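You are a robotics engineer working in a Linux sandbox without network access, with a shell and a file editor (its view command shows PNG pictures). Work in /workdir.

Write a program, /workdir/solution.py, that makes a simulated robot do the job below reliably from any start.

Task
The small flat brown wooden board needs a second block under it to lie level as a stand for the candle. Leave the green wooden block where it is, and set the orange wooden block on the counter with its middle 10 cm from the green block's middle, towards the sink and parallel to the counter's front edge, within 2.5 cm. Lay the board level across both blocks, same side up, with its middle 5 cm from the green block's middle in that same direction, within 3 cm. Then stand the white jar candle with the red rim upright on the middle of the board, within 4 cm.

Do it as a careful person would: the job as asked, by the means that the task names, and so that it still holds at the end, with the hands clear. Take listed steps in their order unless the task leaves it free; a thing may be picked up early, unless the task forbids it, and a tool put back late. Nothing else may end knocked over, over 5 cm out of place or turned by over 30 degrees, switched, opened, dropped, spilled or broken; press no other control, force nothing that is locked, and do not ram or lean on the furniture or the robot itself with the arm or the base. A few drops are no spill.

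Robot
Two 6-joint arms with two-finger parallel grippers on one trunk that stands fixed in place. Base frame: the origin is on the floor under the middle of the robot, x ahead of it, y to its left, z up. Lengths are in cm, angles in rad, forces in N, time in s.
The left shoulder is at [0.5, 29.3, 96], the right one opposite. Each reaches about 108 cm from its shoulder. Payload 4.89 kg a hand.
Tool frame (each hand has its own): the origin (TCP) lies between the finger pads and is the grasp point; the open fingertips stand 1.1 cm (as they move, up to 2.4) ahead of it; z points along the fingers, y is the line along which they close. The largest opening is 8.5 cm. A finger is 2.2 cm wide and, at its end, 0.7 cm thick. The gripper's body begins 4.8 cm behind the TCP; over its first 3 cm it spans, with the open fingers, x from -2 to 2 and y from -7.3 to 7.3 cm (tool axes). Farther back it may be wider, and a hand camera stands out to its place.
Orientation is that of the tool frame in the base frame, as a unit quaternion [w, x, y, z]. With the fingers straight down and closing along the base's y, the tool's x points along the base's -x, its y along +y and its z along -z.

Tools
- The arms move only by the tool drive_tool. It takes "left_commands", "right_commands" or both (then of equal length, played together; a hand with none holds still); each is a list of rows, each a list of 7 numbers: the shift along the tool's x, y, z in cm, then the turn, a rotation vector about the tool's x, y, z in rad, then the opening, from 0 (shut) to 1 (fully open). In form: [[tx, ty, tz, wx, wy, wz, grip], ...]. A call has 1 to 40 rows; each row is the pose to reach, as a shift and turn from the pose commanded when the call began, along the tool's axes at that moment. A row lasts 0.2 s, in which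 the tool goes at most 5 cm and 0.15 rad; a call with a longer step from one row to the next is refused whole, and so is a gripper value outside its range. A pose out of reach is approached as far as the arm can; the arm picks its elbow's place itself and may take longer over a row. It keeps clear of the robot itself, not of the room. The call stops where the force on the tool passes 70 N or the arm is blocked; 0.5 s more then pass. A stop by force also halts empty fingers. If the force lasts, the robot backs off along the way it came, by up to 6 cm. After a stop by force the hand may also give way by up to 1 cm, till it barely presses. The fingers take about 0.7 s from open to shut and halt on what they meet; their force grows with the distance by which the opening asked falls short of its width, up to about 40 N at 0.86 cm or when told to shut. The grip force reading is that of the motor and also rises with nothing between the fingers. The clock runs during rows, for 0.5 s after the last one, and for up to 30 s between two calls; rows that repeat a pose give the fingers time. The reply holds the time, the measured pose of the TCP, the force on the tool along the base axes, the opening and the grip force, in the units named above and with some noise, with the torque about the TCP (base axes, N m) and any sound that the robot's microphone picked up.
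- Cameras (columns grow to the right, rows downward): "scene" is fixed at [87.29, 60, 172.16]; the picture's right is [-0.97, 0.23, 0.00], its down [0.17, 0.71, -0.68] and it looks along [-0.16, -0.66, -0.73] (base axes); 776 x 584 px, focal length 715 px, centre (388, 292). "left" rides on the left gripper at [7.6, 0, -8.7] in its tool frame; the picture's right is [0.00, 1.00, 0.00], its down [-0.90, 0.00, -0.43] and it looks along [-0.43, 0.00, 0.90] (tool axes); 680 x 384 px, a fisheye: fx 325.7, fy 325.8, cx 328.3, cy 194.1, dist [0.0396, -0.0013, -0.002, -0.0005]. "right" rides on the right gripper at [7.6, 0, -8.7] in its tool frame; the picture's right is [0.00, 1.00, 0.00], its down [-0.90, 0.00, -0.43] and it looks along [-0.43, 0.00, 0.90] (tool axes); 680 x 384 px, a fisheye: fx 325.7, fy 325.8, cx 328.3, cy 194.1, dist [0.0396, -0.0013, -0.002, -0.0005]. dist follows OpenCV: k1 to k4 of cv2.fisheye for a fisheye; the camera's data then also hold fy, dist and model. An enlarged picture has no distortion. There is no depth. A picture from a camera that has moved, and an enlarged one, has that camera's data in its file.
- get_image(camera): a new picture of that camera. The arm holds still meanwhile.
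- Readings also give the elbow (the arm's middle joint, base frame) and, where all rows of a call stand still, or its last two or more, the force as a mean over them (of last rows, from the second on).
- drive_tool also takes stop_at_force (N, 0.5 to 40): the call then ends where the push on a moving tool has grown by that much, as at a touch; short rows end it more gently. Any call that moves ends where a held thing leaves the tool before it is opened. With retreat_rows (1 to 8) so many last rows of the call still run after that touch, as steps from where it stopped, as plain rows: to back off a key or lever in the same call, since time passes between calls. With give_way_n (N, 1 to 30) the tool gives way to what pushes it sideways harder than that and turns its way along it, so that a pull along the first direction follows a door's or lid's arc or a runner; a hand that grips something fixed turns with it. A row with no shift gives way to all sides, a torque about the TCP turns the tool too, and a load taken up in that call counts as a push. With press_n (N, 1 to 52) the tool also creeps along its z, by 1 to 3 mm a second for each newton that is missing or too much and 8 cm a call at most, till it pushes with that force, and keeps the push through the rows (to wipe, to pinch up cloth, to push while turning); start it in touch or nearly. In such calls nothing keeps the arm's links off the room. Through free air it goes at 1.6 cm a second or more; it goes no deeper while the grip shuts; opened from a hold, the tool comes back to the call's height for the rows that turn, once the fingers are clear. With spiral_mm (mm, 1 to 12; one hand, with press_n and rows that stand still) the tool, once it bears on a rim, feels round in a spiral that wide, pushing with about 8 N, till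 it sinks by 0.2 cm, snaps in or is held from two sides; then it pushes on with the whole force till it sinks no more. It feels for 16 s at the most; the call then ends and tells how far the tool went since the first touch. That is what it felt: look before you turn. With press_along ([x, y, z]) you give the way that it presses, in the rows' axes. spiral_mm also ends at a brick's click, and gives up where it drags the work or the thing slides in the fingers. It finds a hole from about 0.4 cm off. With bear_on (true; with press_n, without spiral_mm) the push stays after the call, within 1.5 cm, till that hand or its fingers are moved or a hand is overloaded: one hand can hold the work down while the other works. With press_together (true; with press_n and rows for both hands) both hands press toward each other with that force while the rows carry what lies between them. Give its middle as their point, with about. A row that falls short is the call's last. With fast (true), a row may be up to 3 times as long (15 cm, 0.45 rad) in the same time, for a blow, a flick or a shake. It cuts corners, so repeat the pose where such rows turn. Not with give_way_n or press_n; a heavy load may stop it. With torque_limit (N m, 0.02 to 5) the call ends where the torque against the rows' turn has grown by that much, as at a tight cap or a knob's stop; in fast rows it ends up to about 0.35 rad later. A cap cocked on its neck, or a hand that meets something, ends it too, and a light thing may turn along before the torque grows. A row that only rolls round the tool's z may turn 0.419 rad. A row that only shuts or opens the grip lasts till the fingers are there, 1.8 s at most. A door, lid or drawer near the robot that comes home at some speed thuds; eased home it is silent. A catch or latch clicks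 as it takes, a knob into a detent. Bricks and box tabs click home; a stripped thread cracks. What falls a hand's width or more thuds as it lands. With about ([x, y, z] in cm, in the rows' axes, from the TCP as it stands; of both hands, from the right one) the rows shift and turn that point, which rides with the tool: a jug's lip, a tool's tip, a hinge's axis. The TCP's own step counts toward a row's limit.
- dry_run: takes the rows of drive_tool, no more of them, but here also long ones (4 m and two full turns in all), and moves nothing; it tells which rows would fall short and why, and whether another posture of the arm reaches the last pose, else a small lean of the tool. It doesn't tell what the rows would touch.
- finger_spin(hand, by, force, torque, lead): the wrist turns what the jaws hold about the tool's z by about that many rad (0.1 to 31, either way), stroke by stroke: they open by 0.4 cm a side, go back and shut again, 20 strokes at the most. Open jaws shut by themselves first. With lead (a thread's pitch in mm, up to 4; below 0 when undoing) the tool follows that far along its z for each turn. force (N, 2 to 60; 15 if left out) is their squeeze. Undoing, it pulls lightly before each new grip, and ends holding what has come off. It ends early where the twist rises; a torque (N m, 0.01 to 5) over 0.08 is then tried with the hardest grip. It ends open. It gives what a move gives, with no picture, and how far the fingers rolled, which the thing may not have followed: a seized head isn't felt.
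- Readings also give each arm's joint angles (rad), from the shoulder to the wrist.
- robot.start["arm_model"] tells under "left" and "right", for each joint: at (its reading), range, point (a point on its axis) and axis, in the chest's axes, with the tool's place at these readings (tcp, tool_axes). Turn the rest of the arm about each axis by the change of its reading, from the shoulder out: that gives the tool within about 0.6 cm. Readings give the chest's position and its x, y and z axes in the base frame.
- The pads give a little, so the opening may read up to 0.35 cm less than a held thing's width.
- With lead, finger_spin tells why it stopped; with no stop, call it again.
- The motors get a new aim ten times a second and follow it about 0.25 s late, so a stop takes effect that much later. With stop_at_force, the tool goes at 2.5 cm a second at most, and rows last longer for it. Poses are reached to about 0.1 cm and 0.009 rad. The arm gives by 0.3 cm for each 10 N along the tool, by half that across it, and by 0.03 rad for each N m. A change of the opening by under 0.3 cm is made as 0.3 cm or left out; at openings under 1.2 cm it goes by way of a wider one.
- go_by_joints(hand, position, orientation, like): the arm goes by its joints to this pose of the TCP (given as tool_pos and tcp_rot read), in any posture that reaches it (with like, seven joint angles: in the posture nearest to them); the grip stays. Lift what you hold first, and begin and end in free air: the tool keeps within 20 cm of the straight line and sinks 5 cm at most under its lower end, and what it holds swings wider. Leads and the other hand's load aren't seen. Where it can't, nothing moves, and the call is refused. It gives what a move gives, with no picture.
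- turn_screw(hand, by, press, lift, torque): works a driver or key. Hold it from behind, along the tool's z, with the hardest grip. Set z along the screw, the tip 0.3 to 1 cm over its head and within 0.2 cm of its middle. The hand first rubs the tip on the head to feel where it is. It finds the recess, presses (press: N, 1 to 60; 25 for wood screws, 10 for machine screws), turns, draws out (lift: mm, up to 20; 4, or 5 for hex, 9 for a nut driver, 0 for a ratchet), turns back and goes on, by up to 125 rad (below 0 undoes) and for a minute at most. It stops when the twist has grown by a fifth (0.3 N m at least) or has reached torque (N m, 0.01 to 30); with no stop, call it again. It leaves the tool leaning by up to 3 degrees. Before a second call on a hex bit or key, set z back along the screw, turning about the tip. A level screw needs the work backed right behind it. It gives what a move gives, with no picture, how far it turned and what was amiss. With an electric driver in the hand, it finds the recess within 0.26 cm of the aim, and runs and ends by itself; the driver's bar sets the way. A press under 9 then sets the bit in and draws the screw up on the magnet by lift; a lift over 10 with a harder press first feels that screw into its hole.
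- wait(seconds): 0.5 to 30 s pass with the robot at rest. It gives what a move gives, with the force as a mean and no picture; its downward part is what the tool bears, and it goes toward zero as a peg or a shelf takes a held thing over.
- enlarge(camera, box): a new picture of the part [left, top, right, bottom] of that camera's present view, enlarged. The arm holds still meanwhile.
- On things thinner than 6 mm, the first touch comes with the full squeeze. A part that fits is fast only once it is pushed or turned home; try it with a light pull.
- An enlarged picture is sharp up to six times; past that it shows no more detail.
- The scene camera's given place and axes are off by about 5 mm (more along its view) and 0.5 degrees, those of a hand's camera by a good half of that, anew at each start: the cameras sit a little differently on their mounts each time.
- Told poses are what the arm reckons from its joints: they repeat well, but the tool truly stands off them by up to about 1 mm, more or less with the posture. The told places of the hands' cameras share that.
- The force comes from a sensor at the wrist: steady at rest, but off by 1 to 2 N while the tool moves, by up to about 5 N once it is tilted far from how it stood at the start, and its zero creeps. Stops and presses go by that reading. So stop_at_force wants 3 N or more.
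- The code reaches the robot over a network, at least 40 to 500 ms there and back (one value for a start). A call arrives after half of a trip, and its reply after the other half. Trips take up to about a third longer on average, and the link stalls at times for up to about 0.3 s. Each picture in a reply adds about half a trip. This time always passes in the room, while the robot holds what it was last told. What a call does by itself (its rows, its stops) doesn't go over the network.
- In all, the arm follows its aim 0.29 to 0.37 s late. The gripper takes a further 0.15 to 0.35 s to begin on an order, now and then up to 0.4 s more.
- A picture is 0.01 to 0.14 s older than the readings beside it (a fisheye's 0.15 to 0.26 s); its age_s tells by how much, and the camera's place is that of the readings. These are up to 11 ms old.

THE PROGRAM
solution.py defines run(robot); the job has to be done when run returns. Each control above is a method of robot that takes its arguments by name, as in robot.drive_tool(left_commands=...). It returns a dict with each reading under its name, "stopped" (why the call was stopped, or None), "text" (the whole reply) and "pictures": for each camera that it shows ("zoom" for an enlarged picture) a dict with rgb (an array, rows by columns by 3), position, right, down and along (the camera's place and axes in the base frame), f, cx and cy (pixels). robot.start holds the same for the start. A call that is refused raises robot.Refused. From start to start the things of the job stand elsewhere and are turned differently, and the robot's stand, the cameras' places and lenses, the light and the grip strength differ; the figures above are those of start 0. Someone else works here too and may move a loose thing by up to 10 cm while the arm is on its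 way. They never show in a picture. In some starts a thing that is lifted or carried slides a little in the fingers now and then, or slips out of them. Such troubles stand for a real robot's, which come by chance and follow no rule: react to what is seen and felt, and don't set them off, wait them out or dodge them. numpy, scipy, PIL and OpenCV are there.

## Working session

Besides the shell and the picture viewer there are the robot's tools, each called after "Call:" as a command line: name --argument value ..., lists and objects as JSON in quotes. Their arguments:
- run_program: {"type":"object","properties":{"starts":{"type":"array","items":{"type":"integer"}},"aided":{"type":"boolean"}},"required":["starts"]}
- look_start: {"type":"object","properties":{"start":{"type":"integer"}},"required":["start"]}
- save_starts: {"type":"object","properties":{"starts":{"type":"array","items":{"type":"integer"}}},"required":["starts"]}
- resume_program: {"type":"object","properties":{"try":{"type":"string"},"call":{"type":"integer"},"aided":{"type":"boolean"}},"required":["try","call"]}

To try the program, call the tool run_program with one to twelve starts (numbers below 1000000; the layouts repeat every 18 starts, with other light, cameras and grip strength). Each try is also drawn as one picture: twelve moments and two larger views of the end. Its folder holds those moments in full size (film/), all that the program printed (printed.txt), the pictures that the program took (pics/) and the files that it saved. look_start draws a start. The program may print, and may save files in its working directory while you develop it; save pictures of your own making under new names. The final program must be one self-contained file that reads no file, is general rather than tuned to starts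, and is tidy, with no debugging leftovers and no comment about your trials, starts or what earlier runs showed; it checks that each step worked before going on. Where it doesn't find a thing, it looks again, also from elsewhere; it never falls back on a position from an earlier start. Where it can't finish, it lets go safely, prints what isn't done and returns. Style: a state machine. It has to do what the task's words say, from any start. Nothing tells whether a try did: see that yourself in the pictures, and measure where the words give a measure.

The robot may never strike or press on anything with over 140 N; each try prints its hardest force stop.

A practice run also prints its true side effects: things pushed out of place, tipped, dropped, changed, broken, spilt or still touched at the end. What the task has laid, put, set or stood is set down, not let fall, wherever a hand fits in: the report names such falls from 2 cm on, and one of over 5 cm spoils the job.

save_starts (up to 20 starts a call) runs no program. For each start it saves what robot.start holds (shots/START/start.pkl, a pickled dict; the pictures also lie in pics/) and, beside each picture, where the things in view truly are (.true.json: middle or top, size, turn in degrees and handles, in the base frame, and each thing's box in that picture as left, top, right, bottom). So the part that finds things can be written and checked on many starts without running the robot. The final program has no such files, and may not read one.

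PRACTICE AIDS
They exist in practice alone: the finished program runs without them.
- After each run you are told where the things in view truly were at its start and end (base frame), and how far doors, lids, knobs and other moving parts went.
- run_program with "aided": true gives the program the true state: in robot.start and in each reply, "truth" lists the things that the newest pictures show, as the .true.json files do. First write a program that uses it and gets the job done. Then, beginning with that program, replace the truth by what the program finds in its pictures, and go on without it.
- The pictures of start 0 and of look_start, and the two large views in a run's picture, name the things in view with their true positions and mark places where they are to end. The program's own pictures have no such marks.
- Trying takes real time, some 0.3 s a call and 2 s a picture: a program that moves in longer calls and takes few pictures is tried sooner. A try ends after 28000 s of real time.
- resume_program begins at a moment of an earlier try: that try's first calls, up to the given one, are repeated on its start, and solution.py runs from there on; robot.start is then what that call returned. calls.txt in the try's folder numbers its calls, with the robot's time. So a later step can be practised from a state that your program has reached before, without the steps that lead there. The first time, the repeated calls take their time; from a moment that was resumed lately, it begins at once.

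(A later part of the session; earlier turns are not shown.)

```bash
cd /workdir && cat src/c_arm.py
```

```text
# ---------------------------------------------------------------- the arms

class Hand:
    """One arm with its gripper: where it can go, how much room it takes, and the calls that move it."""

    def __init__(self, robot, name):
        self.robot, self.name = robot, name
        self.side = 1 if name == "left" else -1
        self.home = make_pose((40, 42 * self.side, 120), 0.0, 0.0)
        self.opening = FULL_WIDTH
        self.note(robot.start)
        heading = math.atan2(-self.axes[0, 1], self.axes[1, 1])
        self.pose = make_pose(self.position, heading, math.asin(self.axes[:, 2] @ direction(heading)))

        model, turning = robot.start["arm_model"][name], [0, 1, 3, 4, 5, 6]
        points, axes, self.limits = (np.array(model[key])[turning] for key in ("point", "axis", "range"))
        wrist = points[4] + axes[4] * ((points[5] - points[4]) @ axes[4])
        self.shoulder = points[0] + robot.start["chest position"]
        self.offset = (wrist - points[0]) @ axes[1]
        self.upper_arm, self.forearm, self.link = (
            norm(np.cross(end - start, axes[1])) for start, end in zip(points[1:4], [points[2], points[3], wrist]))
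        self.length = norm(model["tcp"] - wrist)

    def note(self, reply):
        self.position = np.array(reply[f"{self.name}_tool_pos"], float)
        self.axes = Rotation.from_quat(np.roll(reply[f"{self.name}_tcp_rot"], -1)).as_matrix()
        self.width = reply[f"{self.name}_gripper_width"]

    def posture(self, poses):
        """Joint angles, spare reach, and points along the arm.

        A rolled hand is held with the wrist flipped, which keeps the forearm above the counter.
        """
        axes, flipped = tool_axes(poses), poses[:, 5] != 0
        wrist = poses[:, :3] - self.length * axes[..., 2]
        x, y, _ = (wrist - self.shoulder).T
        pan = np.arctan2(y, x) - np.arcsin(np.clip(self.offset / np.hypot(x, y), -1, 1))
        ahead = np.stack([np.cos(pan), np.sin(pan), 0 * pan], -1)
        across = np.cross(UP, ahead)
        link = np.cross(axes[..., 2], across) * np.where(flipped, -1, 1)[:, None]
        link /= np.maximum(np.linalg.norm(link, axis=1, keepdims=True), 1e-9)
        knuckle = wrist - self.link * link

        def angle(vector, cosine_axis, sine_axis):
            return np.arctan2((vector * sine_axis).sum(-1), (vector * cosine_axis).sum(-1))

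        span = np.linalg.norm(np.cross(knuckle - self.shoulder, across), axis=1)
        upper, fore = self.upper_arm, self.forearm
        bend = np.arccos(np.clip((span ** 2 - upper ** 2 - fore ** 2) / (2 * upper * fore), -1, 1))
        lift = angle(knuckle - self.shoulder, UP, ahead) - np.arctan2(fore * np.sin(bend), upper + fore * np.cos(bend))
        pitch = lift + bend + angle(link, ahead, UP)
        swing = math.pi / 2 + self.side * angle(axes[..., 2], np.cross(across, link), across)
        twist = pan - poses[:, 3] + poses[:, 5] - math.pi * flipped
        twist += wrap(angle(link, -axes[..., 0], axes[..., 1]) - twist)
        middle = self.limits[3].mean()
        joints = np.stack([-self.side * pan, lift, bend, middle + wrap(pitch - middle), wrap(swing),
                           -self.side * twist], -1)
        to_limit = np.minimum(joints - self.limits[:, 0], self.limits[:, 1] - joints).min(1)
        spare = np.minimum(20 * (to_limit - 0.12), 3 * (upper + fore - 0.5 - span))

        elbow = self.shoulder + upper * (np.sin(lift)[:, None] * ahead + np.cos(lift)[:, None] * UP)
        forearm = np.linspace(elbow, knuckle - self.offset * across, 5)[2:]
        return joints, spare, np.stack([*forearm, knuckle - 2 * link, wrist - 2 * axes[..., 2]], 1)

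    def bulk(self, poses, width, load=()):
        """Spheres that cover the hand, its load and the arm: centres and radii, and the spare reach."""
        finger = [(width / 2 + 0.4, fingertip(width) - 1.1, 1.1), (width / 2 + 0.7, -1.3, 1.2),
                  (width / 3 + 2.2, -3.8, 1.5), (width / 9 + 4.2, -6.9, 2.0), (1.5, -6.9, 2.1)]
        spheres = np.array([*((0, sign * y, z, radius) for y, z, radius in finger for sign in (-1, 1)),
                            (*CAMERA, 2.2), (5, 0, -11, 2.2), (-4, 0, -8.5, 2.5), (0, 0, -12, 4.3), (0, 0, -19, 4.3),
                            *((*point, 0) for point in load)])
        _, spare, arm = self.posture(poses)
        centres = poses[:, None, :3] + spheres[:, :3] @ tool_axes(poses).transpose(0, 2, 1)
        return np.hstack([centres, arm]), np.append(spheres[:, 3], [5.0] * arm.shape[1]), spare

    def drive(self, *poses, step=3.0, **options):
        """Go through the poses, by step a row.  Tells whether the hand got there without being stopped."""
        way = subdivide([self.pose, *poses], step)
        way = np.vstack([way, way[-1:]])
        for first in range(0, len(way) - 1, 40):
            part = way[first:first + 41]
            turns = Rotation.from_matrix(self.axes.T @ tool_axes(part)).as_rotvec()
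            rows = np.column_stack([(part[:, :3] - self.position) @ self.axes, turns,
                                    np.full(len(part), self.opening / FULL_WIDTH)])
            reply = self.robot.drive_tool(**{f"{self.name}_commands": rows[1:].tolist()}, **options)
            self.note(reply)
            passed = subdivide(part, step, 0.02)
            nearest = Rotation.from_matrix(self.axes.T @ tool_axes(passed)).magnitude().argmin()
            self.pose = make_pose(self.position, *(passed[nearest] if reply["stopped"] else part[-1])[3:])
            if reply["stopped"]:
                return False
        return True

    def move(self, *poses, step=3.0):
        if not self.drive(*poses, step=step) or norm(self.position - poses[-1][:3]) > 1.5:
            raise Setback(f"the {self.name} hand was held up on its way")

    def feel(self, pose, force, step=0.5):
        """Go slowly towards the pose until the hand meets something; tells whether it did."""
        return not self.drive(pose, step=step, stop_at_force=force)

    def grip(self, *openings):
        """Set the fingers to one opening after the other."""
        rows = [[0, 0, 0, 0, 0, 0, opening / FULL_WIDTH] for opening in (*openings, openings[-1])]
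        self.opening = openings[-1]
        self.note(self.robot.drive_tool(**{f"{self.name}_commands": rows}))

    def flip_to(self, pose):
        """Change the wrist's posture, in free air."""
        joints = self.posture(pose[None])[0][0]
        self.note(self.robot.go_by_joints(
            hand=self.name, position=pose[:3].tolist(), like=np.insert(joints, 2, 0).tolist(),
            orientation=np.roll(Rotation.from_matrix(tool_axes(pose)).as_quat(), 1).tolist()))
        if Rotation.from_matrix(self.axes.T @ tool_axes(pose)).magnitude() > 0.1:
            raise Setback(f"the {self.name} wrist did not turn over")
        self.pose = make_pose(self.position, *pose[3:])


@dataclass
class Grasp:
    """A thing, the pose in which a hand takes hold of it, and where it is to go."""
    hand: Hand
    pose: np.ndarray
    thing: Thing
    goal: Thing = None

    def delivery(self):
        """The hand's pose that puts the thing at its goal."""
        swing = wrap(self.goal.yaw - self.thing.yaw, math.pi)
        position = self.goal.foot + turn(swing) @ (self.pose[:3] - self.thing.foot)
        return make_pose(position, self.pose[3] + swing, *self.pose[4:])

    def resting(self, base):
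        """The thing as it stands under the hand now."""
        pose = self.hand.pose
        return Thing(self.thing.name, at_height(self.carried(pose), base), self.thing.yaw + pose[3] - self.pose[3])

    def carried(self, poses):
        """Where the thing's foot is at these poses of the hand."""
        return poses[..., :3] + tool_axes(poses) @ ((self.thing.foot - self.pose[:3]) @ tool_axes(self.pose))

    def load(self):
        """The thing's outline in the tool frame."""
        return (self.thing.skin() - self.pose[:3]) @ tool_axes(self.pose)


class Room:
    """What is known of the counter and the things on it, and ways for a hand between them."""

    def __init__(self):
        self.edge = None
        self.things = {}

    def clearance(self, hand, poses, width, grasp=None, touching=()):
        """For each pose, the room to spare beyond the safety margins; negative where it won't do."""
        centres, radii, spare = hand.bulk(np.asarray(poses), width, grasp.load() if grasp else ())
        depth, z = self.edge.depth(centres), centres[..., 2]
        bulky = radii > 1.15      # all but the fingertips and the load, which may come right down to the counter
        gaps = np.minimum(8 * (box_distance(-depth - bulky, z - COUNTER_Z) - radii - 0.4 * bulky + 0.01),
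                          box_distance(CABINET_DEPTH - depth, CABINET_Z - z) - radii - 2.0)
        for name, thing in self.things.items():
            if name not in touching and not (grasp and name == grasp.thing.name):
                gaps = np.minimum(gaps, thing.distance(centres) - radii - 0.8)
        return np.minimum(gaps.min(1), spare)

    def exposure(self, feet):
        """How far a load is out of the open middle of the counter: by the edge, or among what stands at the back."""
        depth = self.edge.depth(feet)
        return np.maximum(7 - depth, 0) + 0.5 * np.maximum(depth - 26, 0)

    def staging(self, grasp, high, z):
        """A pose at level z beside the stand, from which the load can rise and pass over to the high pose."""
        hand, options = grasp.hand, []
        for angle, distance in itertools.product(np.radians(range(0, 360, 20)), range(8, 24, 2)):
            above = shifted(high, distance * direction(angle))
            low = at_level(above, z)
            room = self.clearance(hand, subdivide([low, above, high], 2), hand.width, grasp)
            if room.min() > 0:
                options.append((distance + 0.2 * gap(hand.pose, low) + 4 * max(1.0 - room[0], 0)
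                                + 2 * self.exposure(grasp.carried(low)), low))
        return best(options, f"no way to bring the {grasp.thing.name} over the stand")[0]

    def route(self, hand, goal, grasp=None):
        """The cheapest way to the goal: short, well clear of things and, with a load, low over the counter."""
        start, width = hand.pose, max(hand.width, hand.opening)
        least = min(0.0, *self.clearance(hand, [start, goal], width, grasp)) - 0.05
        lowest = min(start[2], goal[2])

        def toll(poses):
            room = self.clearance(hand, poses, width, grasp)
            risk = np.maximum(2.5 - room, 0)
            if grasp:
                risk += 0.6 * (poses[:, 2] - lowest) + self.exposure(grasp.carried(poses))
            return np.where(room < least, np.inf, 1 + risk)

        def length(step):
            return np.linalg.norm(step * [1, 1, 1, 10, 10, 10], axis=-1) + 1e-6

        def expense(poses):
            poses = subdivide(poses, 1.0)
            tolls = toll(poses)
            return length(np.diff(poses, axis=0)) @ (tolls[1:] + tolls[:-1]) / 2

        if expense([start, goal]) < 1.3 * length(goal - start):
            return [goal]
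        low, high = np.minimum(start, goal), np.maximum(start, goal)
        spans = (np.arange(min(low[0], 42), high[0] + 4, 3), np.arange(low[1] - 18, high[1] + 19, 3),
                 np.arange(lowest, 122, 4))
        ticks = [np.unique([*span, start[i], goal[i]]) for i, span in enumerate(spans)]
        shares = np.linspace(0, 1, 1 + math.ceil(np.abs(goal - start)[3:].sum() / 0.6))
        lattice = np.stack(np.meshgrid(*ticks, shares, indexing="ij"), -1)
        index = np.arange(lattice[..., 0].size).reshape(lattice.shape[:-1])
        lattice = lattice.reshape(-1, 4)
        nodes = np.hstack([lattice[:, :3], start[3:] + lattice[:, 3:] * (goal - start)[3:]])
        tolls = toll(nodes)
        tails, heads = (np.concatenate([np.delete(index, end, axis).ravel() for axis in range(4)]) for end in (-1, 0))
        costs = length(nodes[heads] - nodes[tails]) * (tolls[heads] + tolls[tails])
        usable = np.isfinite(costs)
        graph = coo_matrix((costs[usable], (tails[usable], heads[usable])), (len(nodes),) * 2)
        node, target = length(nodes - start).argmin(), length(nodes - goal).argmin()
        following = dijkstra(graph, directed=False, indices=target, return_predecessors=True)[1]
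        steps = [start]
        while node != target:
            node = following[node]
            if node < 0:
                raise Setback(f"the {hand.name} hand has no free way")
            steps.append(nodes[node])

        # Straighten the lattice's staircase wherever that comes cheaper.
        way, here = [], 0
        pieces = [min(expense(pair), 10 * length(pair[1] - pair[0])) for pair in zip(steps, steps[1:])]
        while here < len(steps) - 1:
            here = next(far for far in range(len(steps) - 1, here, -1)
                        if far == here + 1 or expense([steps[here], steps[far]]) <= 1.01 * sum(pieces[here:far]))
            way.append(steps[here])
        return way or [goal]
```

```bash
cd /workdir && sed -n 1,300p src/d_job.py
```

```text
# ----------------------------------------------------------------- the job

class Job:
    """The state machine.  Each state is a method that returns the next state, or None at the end."""

    def __init__(self, robot):
        self.robot = robot
        self.left, self.right = self.hands = Hand(robot, "left"), Hand(robot, "right")
        self.room = Room()
        self.things = self.room.things
        self.grasp = None        # what a hand holds now
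        self.doubted = None      # the thing that the latest last look did not bear out
        self.scene_error = None  # how far off the scene camera sees the blocks
        self.done = []

    def run(self):
        state, visits, setbacks = self.survey, Counter(), Counter()
        while state and visits[state.__name__] < MAX_VISITS:
            visits[state.__name__] += 1
            try:
                state = state()
            except (Setback, self.robot.Refused) as trouble:
                print(f"{state.__name__}: {trouble}")
                setbacks[str(trouble)] += 1
                state = self.recover if setbacks[str(trouble)] <= MAX_REPEATS else None
        self.finish()

    # Looking.

    def view(self, camera):
        return View(self.robot.get_image(camera=camera)["pictures"][camera])

    def look(self, view, *wanted):
        """The wanted things that the view shows.  Also notes others that have clearly been moved."""
        found = {}
        for name in SIZE:
            known = self.things.get(name)
            if name not in wanted and (not known or self.grasp and name == self.grasp.thing.name):
                continue
            bases = [known.foot[2]] if known else []
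            if name in wanted and known and known.slant(view.eye) < 1:
                bases = BASES[name]
            sightings = [view.find(name, base, self.room.edge, known.foot) for base in bases]
            if name in wanted and not any(sightings):
                sightings = [view.find(name, COUNTER_Z, self.room.edge)]
            thing = max(filter(None, sightings), key=lambda sighting: sighting.seen, default=None)
            if thing and name in wanted and thing.seen > 0.6:
                found[name] = self.things[name] = thing
            elif thing and known and thing.seen > 0.85 and thing.slant(view.eye) < 2 \
                    and gap(thing.foot, known.foot) > 2 + thing.slant(view.eye):
                self.things[name] = thing
        return found

    def overview(self, hand, along=22, swing=0.0):
        """A view of the counter from high over its edge."""
        edge = self.room.edge
        self.travel(hand, make_pose(edge.place(0, along * hand.side, 122), edge.heading + swing * hand.side, 0.3))
        return self.view(hand.name)

    def look_around(self, *wanted):
        """Search the whole counter, from more places for as long as something is missing."""
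        found = self.look(self.view("scene"), *wanted)
        for along, swing in ((22, 0.0), (40, -0.5), (8, 0.4)):
            for hand in self.hands:
                found |= self.look(self.overview(hand, along, swing), *wanted)
            if len(found) == len(wanted):
                return
        raise Setback("not found: " + ", ".join(name for name in wanted if name not in found))

    def viewpoint(self, thing, tried):
        """The hand and pose for a close, steep and open view of the thing, away from those tried."""
        target = at_height(thing.foot, thing.top)
        heading, lean, distance = np.array(list(itertools.product(
            np.radians(range(-210, 211, 30)), (-0.9, -0.7, -0.5, -0.3, 0.0, 0.25, 0.5), (17, 24, 32)))).T
        poses = np.column_stack([np.zeros((len(lean), 3)), heading, lean, 0 * lean])
        axes = tool_axes(poses)
        sights = axes @ [-math.sin(0.3), 0, math.cos(0.3)]
        eyes = target - distance[:, None] * sights
        poses[:, :3] = eyes - axes @ CAMERA
        costs = 4 * np.abs(lean + 0.3) + np.abs(distance - 24) / 5
        lines = np.linspace(eyes[:, None], thing.corners() + (thing.top - thing.foot[2]) * UP, 12)
        for other in self.things.values():
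            if other.top > thing.top:
                costs += 2 * (other.distance(lines) < 0).any(0).sum(1)
        for pose in tried:
            costs += 5 * (np.linalg.norm((poses - pose) * [1, 1, 1, 10, 10, 0], axis=1) < 14)
        options = []
        for hand in self.hands:
            room = self.room.clearance(hand, poses, FULL_WIDTH)
            total = (costs + 0.6 * np.abs(poses[:, 3] - hand.pose[3]) + 0.02 * gap(hand.pose, target)
                     + 0.3 * np.maximum(3 - room, 0) + np.where(room < 0, np.inf, 0))
            options.append((total.min(), hand, poses[total.argmin()]))
        return best(options, f"no view of the {thing.name}")

    def locate(self, name):
        """Measure the thing from close by; if it isn't there, look from elsewhere and then everywhere."""
        tried = []
        for attempt in range(5):
            if attempt == 2:
                self.look_around(name)
            aim = self.things[name]
            hand, pose = self.viewpoint(aim, tried)
            self.travel(hand, pose)
            if hand.opening < FULL_WIDTH:
                hand.grip(FULL_WIDTH)
            if not self.look(self.view(hand.name), name):
                tried.append(pose)
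            elif gap(self.things[name].foot, aim.foot) < 4:
                return self.things[name]
        raise Setback(f"the {name} can't be made out")

    def has_moved(self, hand, thing):
        """A last look before touching the thing.  Measuring it in the same place again overrules this look."""
        if self.doubted and self.doubted.name == thing.name and gap(self.doubted.foot, thing.foot) < 1:
            return False
        if self.view(hand.name).bears_out(thing, self.room.edge):
            return False
        self.doubted = thing
        return True

    def align_scene(self):
        """Compare where the scene camera sees the blocks with where they were measured."""
        view, errors = self.view("scene"), []
        self.look(view)
        for block in (self.things["green"], self.things["orange"]):
            seen = view.find(block.name, COUNTER_Z, self.room.edge, block.foot)
            if seen and seen.seen > 0.85:
                errors.append(seen.foot - block.foot)
        if errors:
            self.scene_error = np.mean(errors, 0)

    def board_has_slid(self):
        """Check the held board against the blocks by the scene camera, and note where it now lies in the fingers."""
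        if self.scene_error is None:
            return False
        grasp, pose, view = self.grasp, self.grasp.hand.pose, self.view("scene")
        expected = grasp.carried(pose) + self.scene_error
        view.swing(tool_axes(make_pose(pose[:3], pose[3], LEVEL, LEVEL)) @ tool_axes(pose).T, expected)
        seen = view.find("board", expected[2], self.room.edge, expected)
        if not seen or seen.seen < 0.7 or not 0.6 < gap(seen.foot, expected) < 5:
            return False
        shift = turn(grasp.pose[3] - pose[3]) @ (seen.foot - expected)
        grasp.thing = replace(grasp.thing, foot=grasp.thing.foot + shift)
        return True

    # Moving.

    def travel(self, hand, goal):
        """Bring the hand to a pose in free air, with the other one out of its way."""
        if goal is not hand.home:
            self.park(self.right if hand is self.left else self.left)
        if hand.pose[5] != goal[5]:
            edge = self.room.edge
            stations = [make_pose(edge.place(-17.5, 15, 114), edge.heading, 0.5),
                        make_pose(edge.place(-11.5, 19, 110), edge.heading, LEVEL, LEVEL)]
            before, after = stations if goal[5] else stations[::-1]
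            self.travel(hand, before)
            hand.flip_to(after)
        if self.grasp and self.grasp.hand is hand:
            self.carry(*self.room.route(hand, goal, self.grasp))
        else:
            hand.move(*self.room.route(hand, goal), step=3.5)

    def park(self, hand):
        if norm(hand.pose - hand.home) > 1.5:
            self.travel(hand, hand.home)

    def is_holding(self):
        narrowest, widest = HOLDING_WIDTH[self.grasp.thing.name]
        return narrowest < self.grasp.hand.width < widest

    def check_hold(self):
        if not self.is_holding():
            raise Setback(f"the {self.grasp.thing.name} is not in the fingers")

    def close(self, grasp):
        grasp.hand.grip(0.0)
        self.grasp = replace(grasp, pose=grasp.hand.pose)
        self.check_hold()

    def carry(self, *poses, step=2.0):
        arrived = self.grasp.hand.drive(*poses, step=step)
        self.check_hold()
        if not arrived or norm(self.grasp.hand.position - poses[-1][:3]) > 1.5:
            raise Setback(f"the {self.grasp.thing.name} was held up on its way")

    def lift(self):
        """Raise the load a little, having seen that nothing has been put in its way."""
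        self.look(self.view("scene"))
        self.carry(shifted(self.grasp.hand.pose, CARRY_LIFT * UP), step=0.75)

    def lower(self, z, force=5):
        """Lower the load until it bears on something, at most to this level; tells whether it did."""
        touched = self.grasp.hand.feel(at_level(self.grasp.hand.pose, z), force, step=0.3)
        self.check_hold()
        return touched

    def release(self, base):
        """Open gently, note where the thing should now be, and withdraw."""
        grasp, self.grasp = self.grasp, None
        hand, name = grasp.hand, grasp.thing.name
        self.things[name] = grasp.resting(base)
        hand.grip(*np.linspace(hand.width + 0.8, max(RELEASE_WIDTH[name], hand.width + 1), 5).clip(0, FULL_WIDTH))
        hand.drive(backed_off(hand.pose, STANDOFF[name]), step=1.0)

    def slide(self, grasp, start, end):
        """Put two fingertips down behind a thing and slide it over the counter, unless it has been moved."""
        hand, thing = grasp.hand, grasp.thing
        hover = backed_off(start, STANDOFF[thing.name])
        hand.grip(PAIR_WIDTH)
        self.travel(hand, hover)
        if self.has_moved(hand, thing):
            return
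        met = hand.feel(start, 5) and hand.pose[2] > start[2] + 0.4
        if met or self.has_moved(hand, thing):
            hand.move(hover, step=1.0)
            return
        blocked = hand.feel(end, 12)
        self.things[thing.name] = grasp.resting(COUNTER_Z)
        clear = hand.pose + (start - grasp.pose) / 2
        hand.drive(clear, backed_off(clear, STANDOFF[thing.name]), step=1.0)
        if blocked:
            raise Setback(f"the {thing.name} would not slide")

    # Where things belong.

    def block_goal(self):
        return self.things["green"].foot + BLOCK_OFFSET * self.room.edge.sinkward

    def board_goal(self):
        """Beside the green block as asked, and over the line that joins the blocks."""
        edge, green = self.room.edge, self.things["green"].foot
        middle = (green + self.things["orange"].foot) / 2
        return edge.place(edge.depth(middle), edge.along(green) + BOARD_OFFSET, BLOCK_TOP)

    def candle_goal(self):
        """On the board's middle, but over the blocks, where the board can't tip."""
        edge = self.room.edge
        return edge.place(edge.depth(self.board_goal()), edge.along(self.things["board"].foot), STAND_TOP)

    def inward_yaw(self, board):
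        """The way of the board's length that points into the counter."""
        return self.room.edge.heading + wrap(board.yaw - self.room.edge.heading, math.pi)

    def overhang(self, board):
        """How far a finger can go under the board's near end, where it stands out over what it lies on."""
        edge = self.room.edge
        front, askew = 0.0, self.inward_yaw(board) - edge.heading
        if board.foot[2] > COUNTER_Z:
            front = min(edge.depth(self.things[name].corners()).min() for name in ("green", "orange"))
        return (front - edge.depth(board.foot) - 1.1 * abs(math.sin(askew))) / math.cos(askew) + SIZE["board"][0] / 2

    # Choosing grasps.

    def room_at_both_ends(self, grasp, width, rise):
        """The least clearance as the hand takes the thing and as it sets it down from rise above its goal."""
        name, there = grasp.thing.name, grasp.delivery()
        poses = [backed_off(pose, distance) for pose in (grasp.pose, there) for distance in (0.7, STANDOFF[name])]
        return self.room.clearance(grasp.hand, [*poses, shifted(there, rise * UP)], width, touching=[name]).min()

    def plan_block(self, block):
        """A grasp that also serves to set the block down: at its goal or, out of reach, as near as can be."""
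        edge, options = self.room.edge, []
        for hand, half_turns, (skew, aside), lean in itertools.product(
                self.hands, (-1, 0, 1), ((0, 0), (-0.5, 0), (0.5, 0), (0, -2.2), (0, 2.2)),
                (0, -0.2, 0.2, -0.4, 0.4, -0.55, 0.55)):
            yaw = block.yaw + half_turns * math.pi + skew
            pose = make_pose(block.foot + aside * direction(yaw) + (2.5 + 0.5 * abs(lean)) * UP, yaw, lean)
            for shortfall in (0, 4, 7, 10, 13, 16, 20):
                goal = Thing("orange", self.block_goal() - shortfall * edge.inward, edge.heading + math.pi / 2)
                grasp = Grasp(hand, pose, replace(block, yaw=yaw), goal)
                room = self.room_at_both_ends(grasp, 7.2, CARRY_LIFT)
                if room > 0:
                    options.append((shortfall + 3 * abs(lean) + 8 * abs(skew) + 1.5 * abs(aside) + max(2 - room, 0)
                                    + 0.3 * abs(yaw - hand.pose[3]) + 0.01 * gap(hand.pose, pose), grasp))
                    break
        return best(options, "no way to take the orange block")[0]

    def slides(self, thing, hand, heading, shift):
        """The ways, with their costs, in which two fingertips can slide the thing by this shift."""
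        name, options = thing.name, []
        way = direction(heading) * np.sign(shift @ direction(heading))
        finger = np.array([(x, 0, z) for x in (-1.1, 1.1) for z in np.linspace(-3, fingertip(PAIR_WIDTH), 30)])
        for lean in (0.0, 0.2, 0.35, 0.5, 0.62, 0.72):
            outline = finger @ tool_axes(make_pose(UP, heading, lean)).T
            z = COUNTER_Z + 0.3 * SIZE[name][2] - outline[:, 2].min()
            behind = (outline[outline[:, 2] + z < thing.top] @ way).max() + ((thing.corners() - thing.foot) @ way).max()
            grasp = Grasp(hand, make_pose(at_height(thing.foot - behind * way, z), heading, lean), thing)
            start, end = shifted(grasp.pose, -1.5 * way), shifted(grasp.pose, shift)
            free = [backed_off(start, STANDOFF[name]), start, backed_off(end, STANDOFF[name])]
            room = min(self.room.clearance(hand, free, PAIR_WIDTH, touching=[name]).min(),
                       self.room.clearance(hand, subdivide([grasp.pose, end], 1.5), PAIR_WIDTH, grasp).min())
            if room > -0.5:
                skew = math.acos(min(1, shift @ way / norm(shift)))
                options.append((lean + 4 * max(-room, 0) + 3 * skew + 0.01 * gap(hand.pose, start), grasp, start, end))
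        return options

    def draws(self, board):
```

```bash
cd /workdir && sed -n 300,600p src/d_job.py
```

```text
    def draws(self, board):
        """The ways to draw the board out over the edge, along its length or a little aslant."""
        edge, yaw = self.room.edge, self.inward_yaw(board)
        if abs(yaw - edge.heading) > MAX_ASKEW:
            return []
        to_go = (OVERHANG - self.overhang(board)) * math.cos(yaw - edge.heading)
        ways = [direction(yaw + skew) for skew in (0, -0.12, 0.12, -0.24, 0.24)]
        return [option for way in ways
                for option in self.slides(board, self.left, yaw, -to_go * way / (way @ edge.inward))]

    def plan_drag(self, board):
        """Where to press on the board, and the nearest place to drag it to from which it can be drawn."""
        edge, yaw, options = self.room.edge, self.inward_yaw(board), []
        for nearer, aside in itertools.product((-6, 0, 5, 10, 15), (0, 3, -3, 6, -6, 9, 12, 15)):
            goal = Thing("board", board.foot - nearer * edge.inward + aside * edge.sinkward, edge.heading)
            if edge.depth(goal.corners()).min() < 1 or not self.draws(goal):
                continue
            for hand, forward, lean in itertools.product(self.hands, (0, 3, 6), (0.2, 0.45, 0.65)):
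                spot = at_height(board.foot - forward * direction(yaw), board.top + 2.3)
                grasp = Grasp(hand, make_pose(spot, yaw, lean), board, goal)
                way = subdivide([backed_off(grasp.pose, STANDOFF["board"]), grasp.pose, grasp.delivery()], 1.5)
                room = self.room.clearance(hand, way, PAIR_WIDTH, grasp).min()
                if room > -0.5:
                    options.append((0.2 * abs(nearer - 6) + (0.5 + 0.1 * forward) * abs(aside) + 0.3 * forward
                                    + 2 * lean + 6 * max(-room, 0), grasp))
        return best(options, "no way to bring the board to the edge")[0]

    def plan_candle(self, candle):
        """A grasp on the jar's wall, deep, and as near upright as reach and the cabinets allow: that holds best."""
        options = []
        for hand, heading, lean, swing in itertools.product(
                self.hands, (-0.6, -0.3, 0, 0.3, 0.6, 0.9, 1.3), (0.15, 0.3, 0.45, 0.55, 0.65, 0.72, 0.8), (0, -0.4, 0.4)):
            bite = min(3.2, 4.8 * math.cos(lean) - 2 * math.sin(lean) - 0.4)
            spot = at_height(candle.foot + turn(heading) @ [0.4, 5.05 - 0.3 * lean, 0], candle.top - bite)
            grasp = Grasp(hand, make_pose(spot, heading, lean), candle, Thing("candle", self.candle_goal(), swing))
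            room = self.room_at_both_ends(grasp, RELEASE_WIDTH["candle"], CANDLE_RISES[-1])
            if room > 0:
                options.append((10 * lean ** 2 + 0.5 * abs(heading) + 0.5 * abs(swing) + 0.3 * max(3 - room, 0)
                                + 0.01 * gap(hand.pose, spot), grasp))
        return best(options, "no way to carry the candle")[0]

    # The states.

    def survey(self):
        """Find the counter's edge and the four things."""
        scene = self.view("scene")
        self.room.edge = scene.find_edge()
        for hand in self.hands:
            if not self.room.edge:
                hand.move(make_pose(hand.position, 0.0, 0.4))
                self.room.edge = self.view(hand.name).find_edge()
        if not self.room.edge:
            raise Setback("the counter's edge was not found")
        views = [self.overview(hand) for hand in self.hands]
        edges = list(filter(None, map(View.find_edge, views))) or [self.room.edge]
        self.room.edge = Edge(np.mean([edge.point for edge in edges], 0), np.mean([edge.heading for edge in edges]))
        for view in (scene, *views):
            self.look(view, *SIZE)
        if len(self.things) < len(SIZE):
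            self.look_around(*(name for name in SIZE if name not in self.things))
        return self.inspect_blocks

    def inspect_blocks(self):
        self.done = []
        self.locate("green")
        orange = self.locate("orange")
        askew = abs(wrap(orange.yaw - self.room.edge.heading - math.pi / 2, math.pi))
        if gap(orange.foot, self.block_goal()) > TOLERANCE["orange"] or askew > 0.25:
            return self.take_block
        self.done = ["orange"]
        return self.inspect_board

    def take_block(self):
        edge, block = self.room.edge, self.things["orange"]
        grasp = self.plan_block(block)
        shortfall, to_go = gap(grasp.goal.foot, self.block_goal()), self.block_goal() - block.foot
        if shortfall > 1 and abs(to_go @ edge.sinkward) < 1.3 and 0 < to_go @ edge.inward < shortfall + 2:
            return self.push_block
        hand, skewed = grasp.hand, abs(wrap(grasp.thing.yaw - block.yaw, math.pi)) > 0.1
        hand.grip(FULL_WIDTH if skewed else 7.2)
        self.travel(hand, backed_off(grasp.pose, STANDOFF["orange"]))
        if self.has_moved(hand, block):
            return self.inspect_blocks
        if hand.feel(grasp.pose, 6) and hand.pose[2] > grasp.pose[2] + 0.7:
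            raise Setback("the fingers met something above the orange block")
        self.close(grasp)
        held, axis = self.look(self.view(hand.name), "orange").get("orange", block), direction(hand.pose[3])
        middle = hand.position + axis * np.clip((held.foot - hand.position) @ axis, -4, 4)
        self.grasp.thing = Thing("orange", at_height(middle, COUNTER_Z), hand.pose[3])
        self.lift()
        return self.set_block

    def set_block(self):
        pose = self.grasp.delivery()
        self.travel(self.grasp.hand, shifted(pose, CARRY_LIFT * UP))
        self.lower(pose[2] - 0.5)
        self.release(COUNTER_Z)
        return self.inspect_blocks

    def push_block(self):
        """Slide the block the last of the way: fingertips reach farther than a grasp."""
        block = self.things["orange"]
        options = [option for hand in self.hands
                   for option in self.slides(block, hand, self.room.edge.heading, self.block_goal() - block.foot)]
        self.slide(*best(options, "no way to push the orange block"))
        return self.inspect_blocks

    def inspect_board(self):
        self.done = ["orange"]
        was_laid = self.things["board"].foot[2] > COUNTER_Z
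        board = self.locate("board")
        if board.foot[2] > COUNTER_Z:
            if gap(board.foot, self.board_goal()) > TOLERANCE["board"]:
                return self.take_board
            self.done = ["orange", "board"]
            return self.inspect_candle
        if was_laid:
            return self.inspect_blocks
        square = abs(self.inward_yaw(board) - self.room.edge.heading) < MAX_ASKEW
        return self.take_board if square and self.overhang(board) > OVERHANG - 1 else self.draw_board

    def draw_board(self):
        """Hook the fingertips behind the board and draw it out over the edge."""
        options = self.draws(self.things["board"])
        if not options:
            return self.drag_board
        self.slide(*best(options, "no way to draw the board"))
        return self.inspect_board

    def drag_board(self):
        """Press the fingertips on a board that lies too far back, askew or behind something, and drag it clear."""
        board = self.things["board"]
        grasp = self.plan_drag(board)
        hand = grasp.hand
        hand.grip(PAIR_WIDTH)
        self.travel(hand, backed_off(grasp.pose, STANDOFF["board"]))
        if self.has_moved(hand, board):
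            return self.inspect_board
        if not hand.feel(shifted(grasp.pose, -0.7 * UP), 5, step=0.4):
            raise Setback("the fingers did not find the board's top")
        grasp.pose = hand.pose
        hand.drive(grasp.delivery(), step=1.0, press_n=10, press_along=(-UP @ hand.axes).tolist())
        self.things["board"] = grasp.resting(COUNTER_Z)
        hand.drive(shifted(hand.pose, STANDOFF["board"] * UP), step=1.0)
        return self.inspect_board

    def take_board(self):
        """Take the board by its faces, where it stands out over the edge or over the blocks."""
        board, hand = self.things["board"], self.left
        yaw, bite = self.inward_yaw(board), min(self.overhang(board) - 0.9, 3.6)
        spot = board.foot + (bite - fingertip(0) - SIZE["board"][0] / 2) * direction(yaw) + SIZE["board"][2] / 2 * UP
        flat = make_pose(spot, yaw, LEVEL, LEVEL)
        pose = flat if board.foot[2] == COUNTER_Z else flat + NOSE_DOWN
        ready = backed_off(pose, bite + 2.5)
        hand.grip(RELEASE_WIDTH["board"])
        self.travel(hand, shifted(ready, 12 * UP))
        if board.foot[2] == COUNTER_Z:
            self.align_scene()
            if gap(self.things["orange"].foot, self.block_goal()) > TOLERANCE["orange"]:
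                return self.inspect_blocks
        if self.has_moved(hand, board):
            return self.inspect_board
        self.travel(hand, ready)
        if hand.feel(pose, 6):
            raise Setback("the fingers met something in front of the board")
        self.close(Grasp(hand, pose, board))
        self.grasp.pose = make_pose(at_height(hand.position, flat[2]), *flat[3:])
        self.carry(shifted(hand.pose, CARRY_LIFT * UP), step=0.75)
        return self.lay_board

    def lay_board(self):
        grasp, hand, options = self.grasp, self.left, []
        for swing in (0, -0.1, 0.1, -0.2, 0.2, -0.35, 0.35, -0.5, 0.5):
            goal = Thing("board", self.board_goal(), self.room.edge.heading + swing)
            pose = replace(grasp, goal=goal).delivery() + NOSE_DOWN
            room = self.room.clearance(hand, [pose, backed_off(pose, STANDOFF["board"])], RELEASE_WIDTH["board"],
                                       touching=["board", "green", "orange"]).min()
            if room > 0:
                options.append((4 * abs(swing) + max(1.5 - room, 0), goal, pose))
        grasp.goal, pose = best(options, "no room to lay the board")
        if grasp.thing.foot[2] == COUNTER_Z:
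            low = self.room.staging(grasp, shifted(pose, BOARD_RISE * UP), pose[2])
            self.carry(make_pose(at_height(hand.pose, low[2]), hand.pose[3], *low[4:]), step=1.0)
            self.travel(hand, low)
        for _ in range(3):
            pose = grasp.delivery() + NOSE_DOWN
            risen = at_level(hand.pose, pose[2] + BOARD_RISE)
            self.carry(risen, risen, at_level(pose, risen[2]))
            self.lower(pose[2] - 0.1, force=4)
            if not self.board_has_slid():
                break
        self.release(BLOCK_TOP)
        return self.inspect_board

    def inspect_candle(self):
        self.done = ["orange", "board"]
        was_stood = self.things["candle"].foot[2] > COUNTER_Z
        candle = self.locate("candle")
        if candle.foot[2] == COUNTER_Z:
            return self.inspect_board if was_stood else self.take_candle
        if gap(candle.foot, self.things["board"].foot) > TOLERANCE["candle"]:
            return self.take_candle
        self.done = ["orange", "board", "candle"]
        return None

    def take_candle(self):
        candle = self.things["candle"]
        grasp = self.plan_candle(candle)
        hand = grasp.hand
        hand.grip(RELEASE_WIDTH["candle"])
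        self.travel(hand, backed_off(grasp.pose, STANDOFF["candle"]))
        if self.has_moved(hand, candle):
            return self.inspect_candle
        if hand.feel(grasp.pose, 5) and hand.pose[2] > grasp.pose[2] + 0.6:
            raise Setback("the fingers met something above the candle")
        self.close(grasp)
        return self.bring_candle if candle.foot[2] == COUNTER_Z else self.stand_candle

    def over_stand(self):
        """The pose that holds the candle over its goal, as high as there is room: it may slide in the fingers."""
        grasp = self.grasp
        poses = [shifted(grasp.delivery(), rise * UP) for rise in CANDLE_RISES]
        return poses[np.argmax(self.room.clearance(grasp.hand, poses, grasp.hand.width, grasp) > 0)]

    def bring_candle(self):
        """Carry the candle low to the stand's side and rest it there, which tells whether it has slid."""
        grasp, hand = self.grasp, self.grasp.hand
        self.lift()
        self.travel(hand, self.room.staging(grasp, self.over_stand(), hand.pose[2]))
        self.lower(grasp.pose[2] - 0.5)
        if hand.pose[2] > grasp.pose[2] + 0.6:
            self.release(COUNTER_Z)
            return self.inspect_candle
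        self.grasp = replace(grasp, pose=hand.pose, thing=grasp.resting(COUNTER_Z))
        return self.stand_candle

    def stand_candle(self):
        hand, high = self.grasp.hand, self.over_stand()
        width = hand.width
        self.carry(at_level(hand.pose, high[2]))
        if abs(hand.width - width) > 0.25:
            raise Setback("the candle is sliding out of the fingers")
        self.carry(high)
        if not self.lower(self.grasp.delivery()[2] - 0.9):
            raise Setback("the board did not take the candle's weight")
        self.release(STAND_TOP)
        return self.inspect_candle

    def recover(self):
        """Free the hands, find what was being handled, and go on from the last step that still holds."""
        if len(self.things) < len(SIZE):
            return self.survey
        name = self.grasp.thing.name if self.grasp else None
        self.free_hands()
        if name:
            self.locate(name)
        if self.things["candle"].foot[2] > COUNTER_Z:
            return self.inspect_candle
        return self.inspect_board if self.things["board"].foot[2] > COUNTER_Z else self.inspect_blocks

    def free_hands(self):
        """Put a held thing back where it came from, and draw the hands out of any contact."""
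        grasp = self.grasp
        if grasp and self.is_holding():
            try:
                if gap(grasp.hand.pose, grasp.pose) > 1:
                    self.travel(grasp.hand, shifted(grasp.pose, CARRY_LIFT * UP))
                self.lower(grasp.pose[2] - 0.5)
            except Setback as trouble:
                print(f"putting back: {trouble}")
        if grasp:
            self.release(grasp.thing.foot[2] if gap(grasp.hand.pose, grasp.pose) < 3 else COUNTER_Z)
        for hand in self.hands:
            if not grasp and self.room.clearance(hand, [hand.pose], hand.width)[0] < 1:
                hand.drive(backed_off(hand.pose, 6), step=1.0)

    def finish(self):
        """Clear the hands and say what is left undone."""
        try:
            if self.room.edge:
                self.free_hands()
                for hand in self.hands:
                    self.park(hand)
        except (Setback, self.robot.Refused) as trouble:
            print(f"finish: {trouble}")
        steps = {"orange": "set the orange block", "board": "lay the board", "candle": "stand the candle"}
        missing = [step for name, step in steps.items() if name not in self.done]
        print("Not done: " + ", ".join(missing) + "." if missing else "The job is done.")


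def run(robot):
    Job(robot).run()
```

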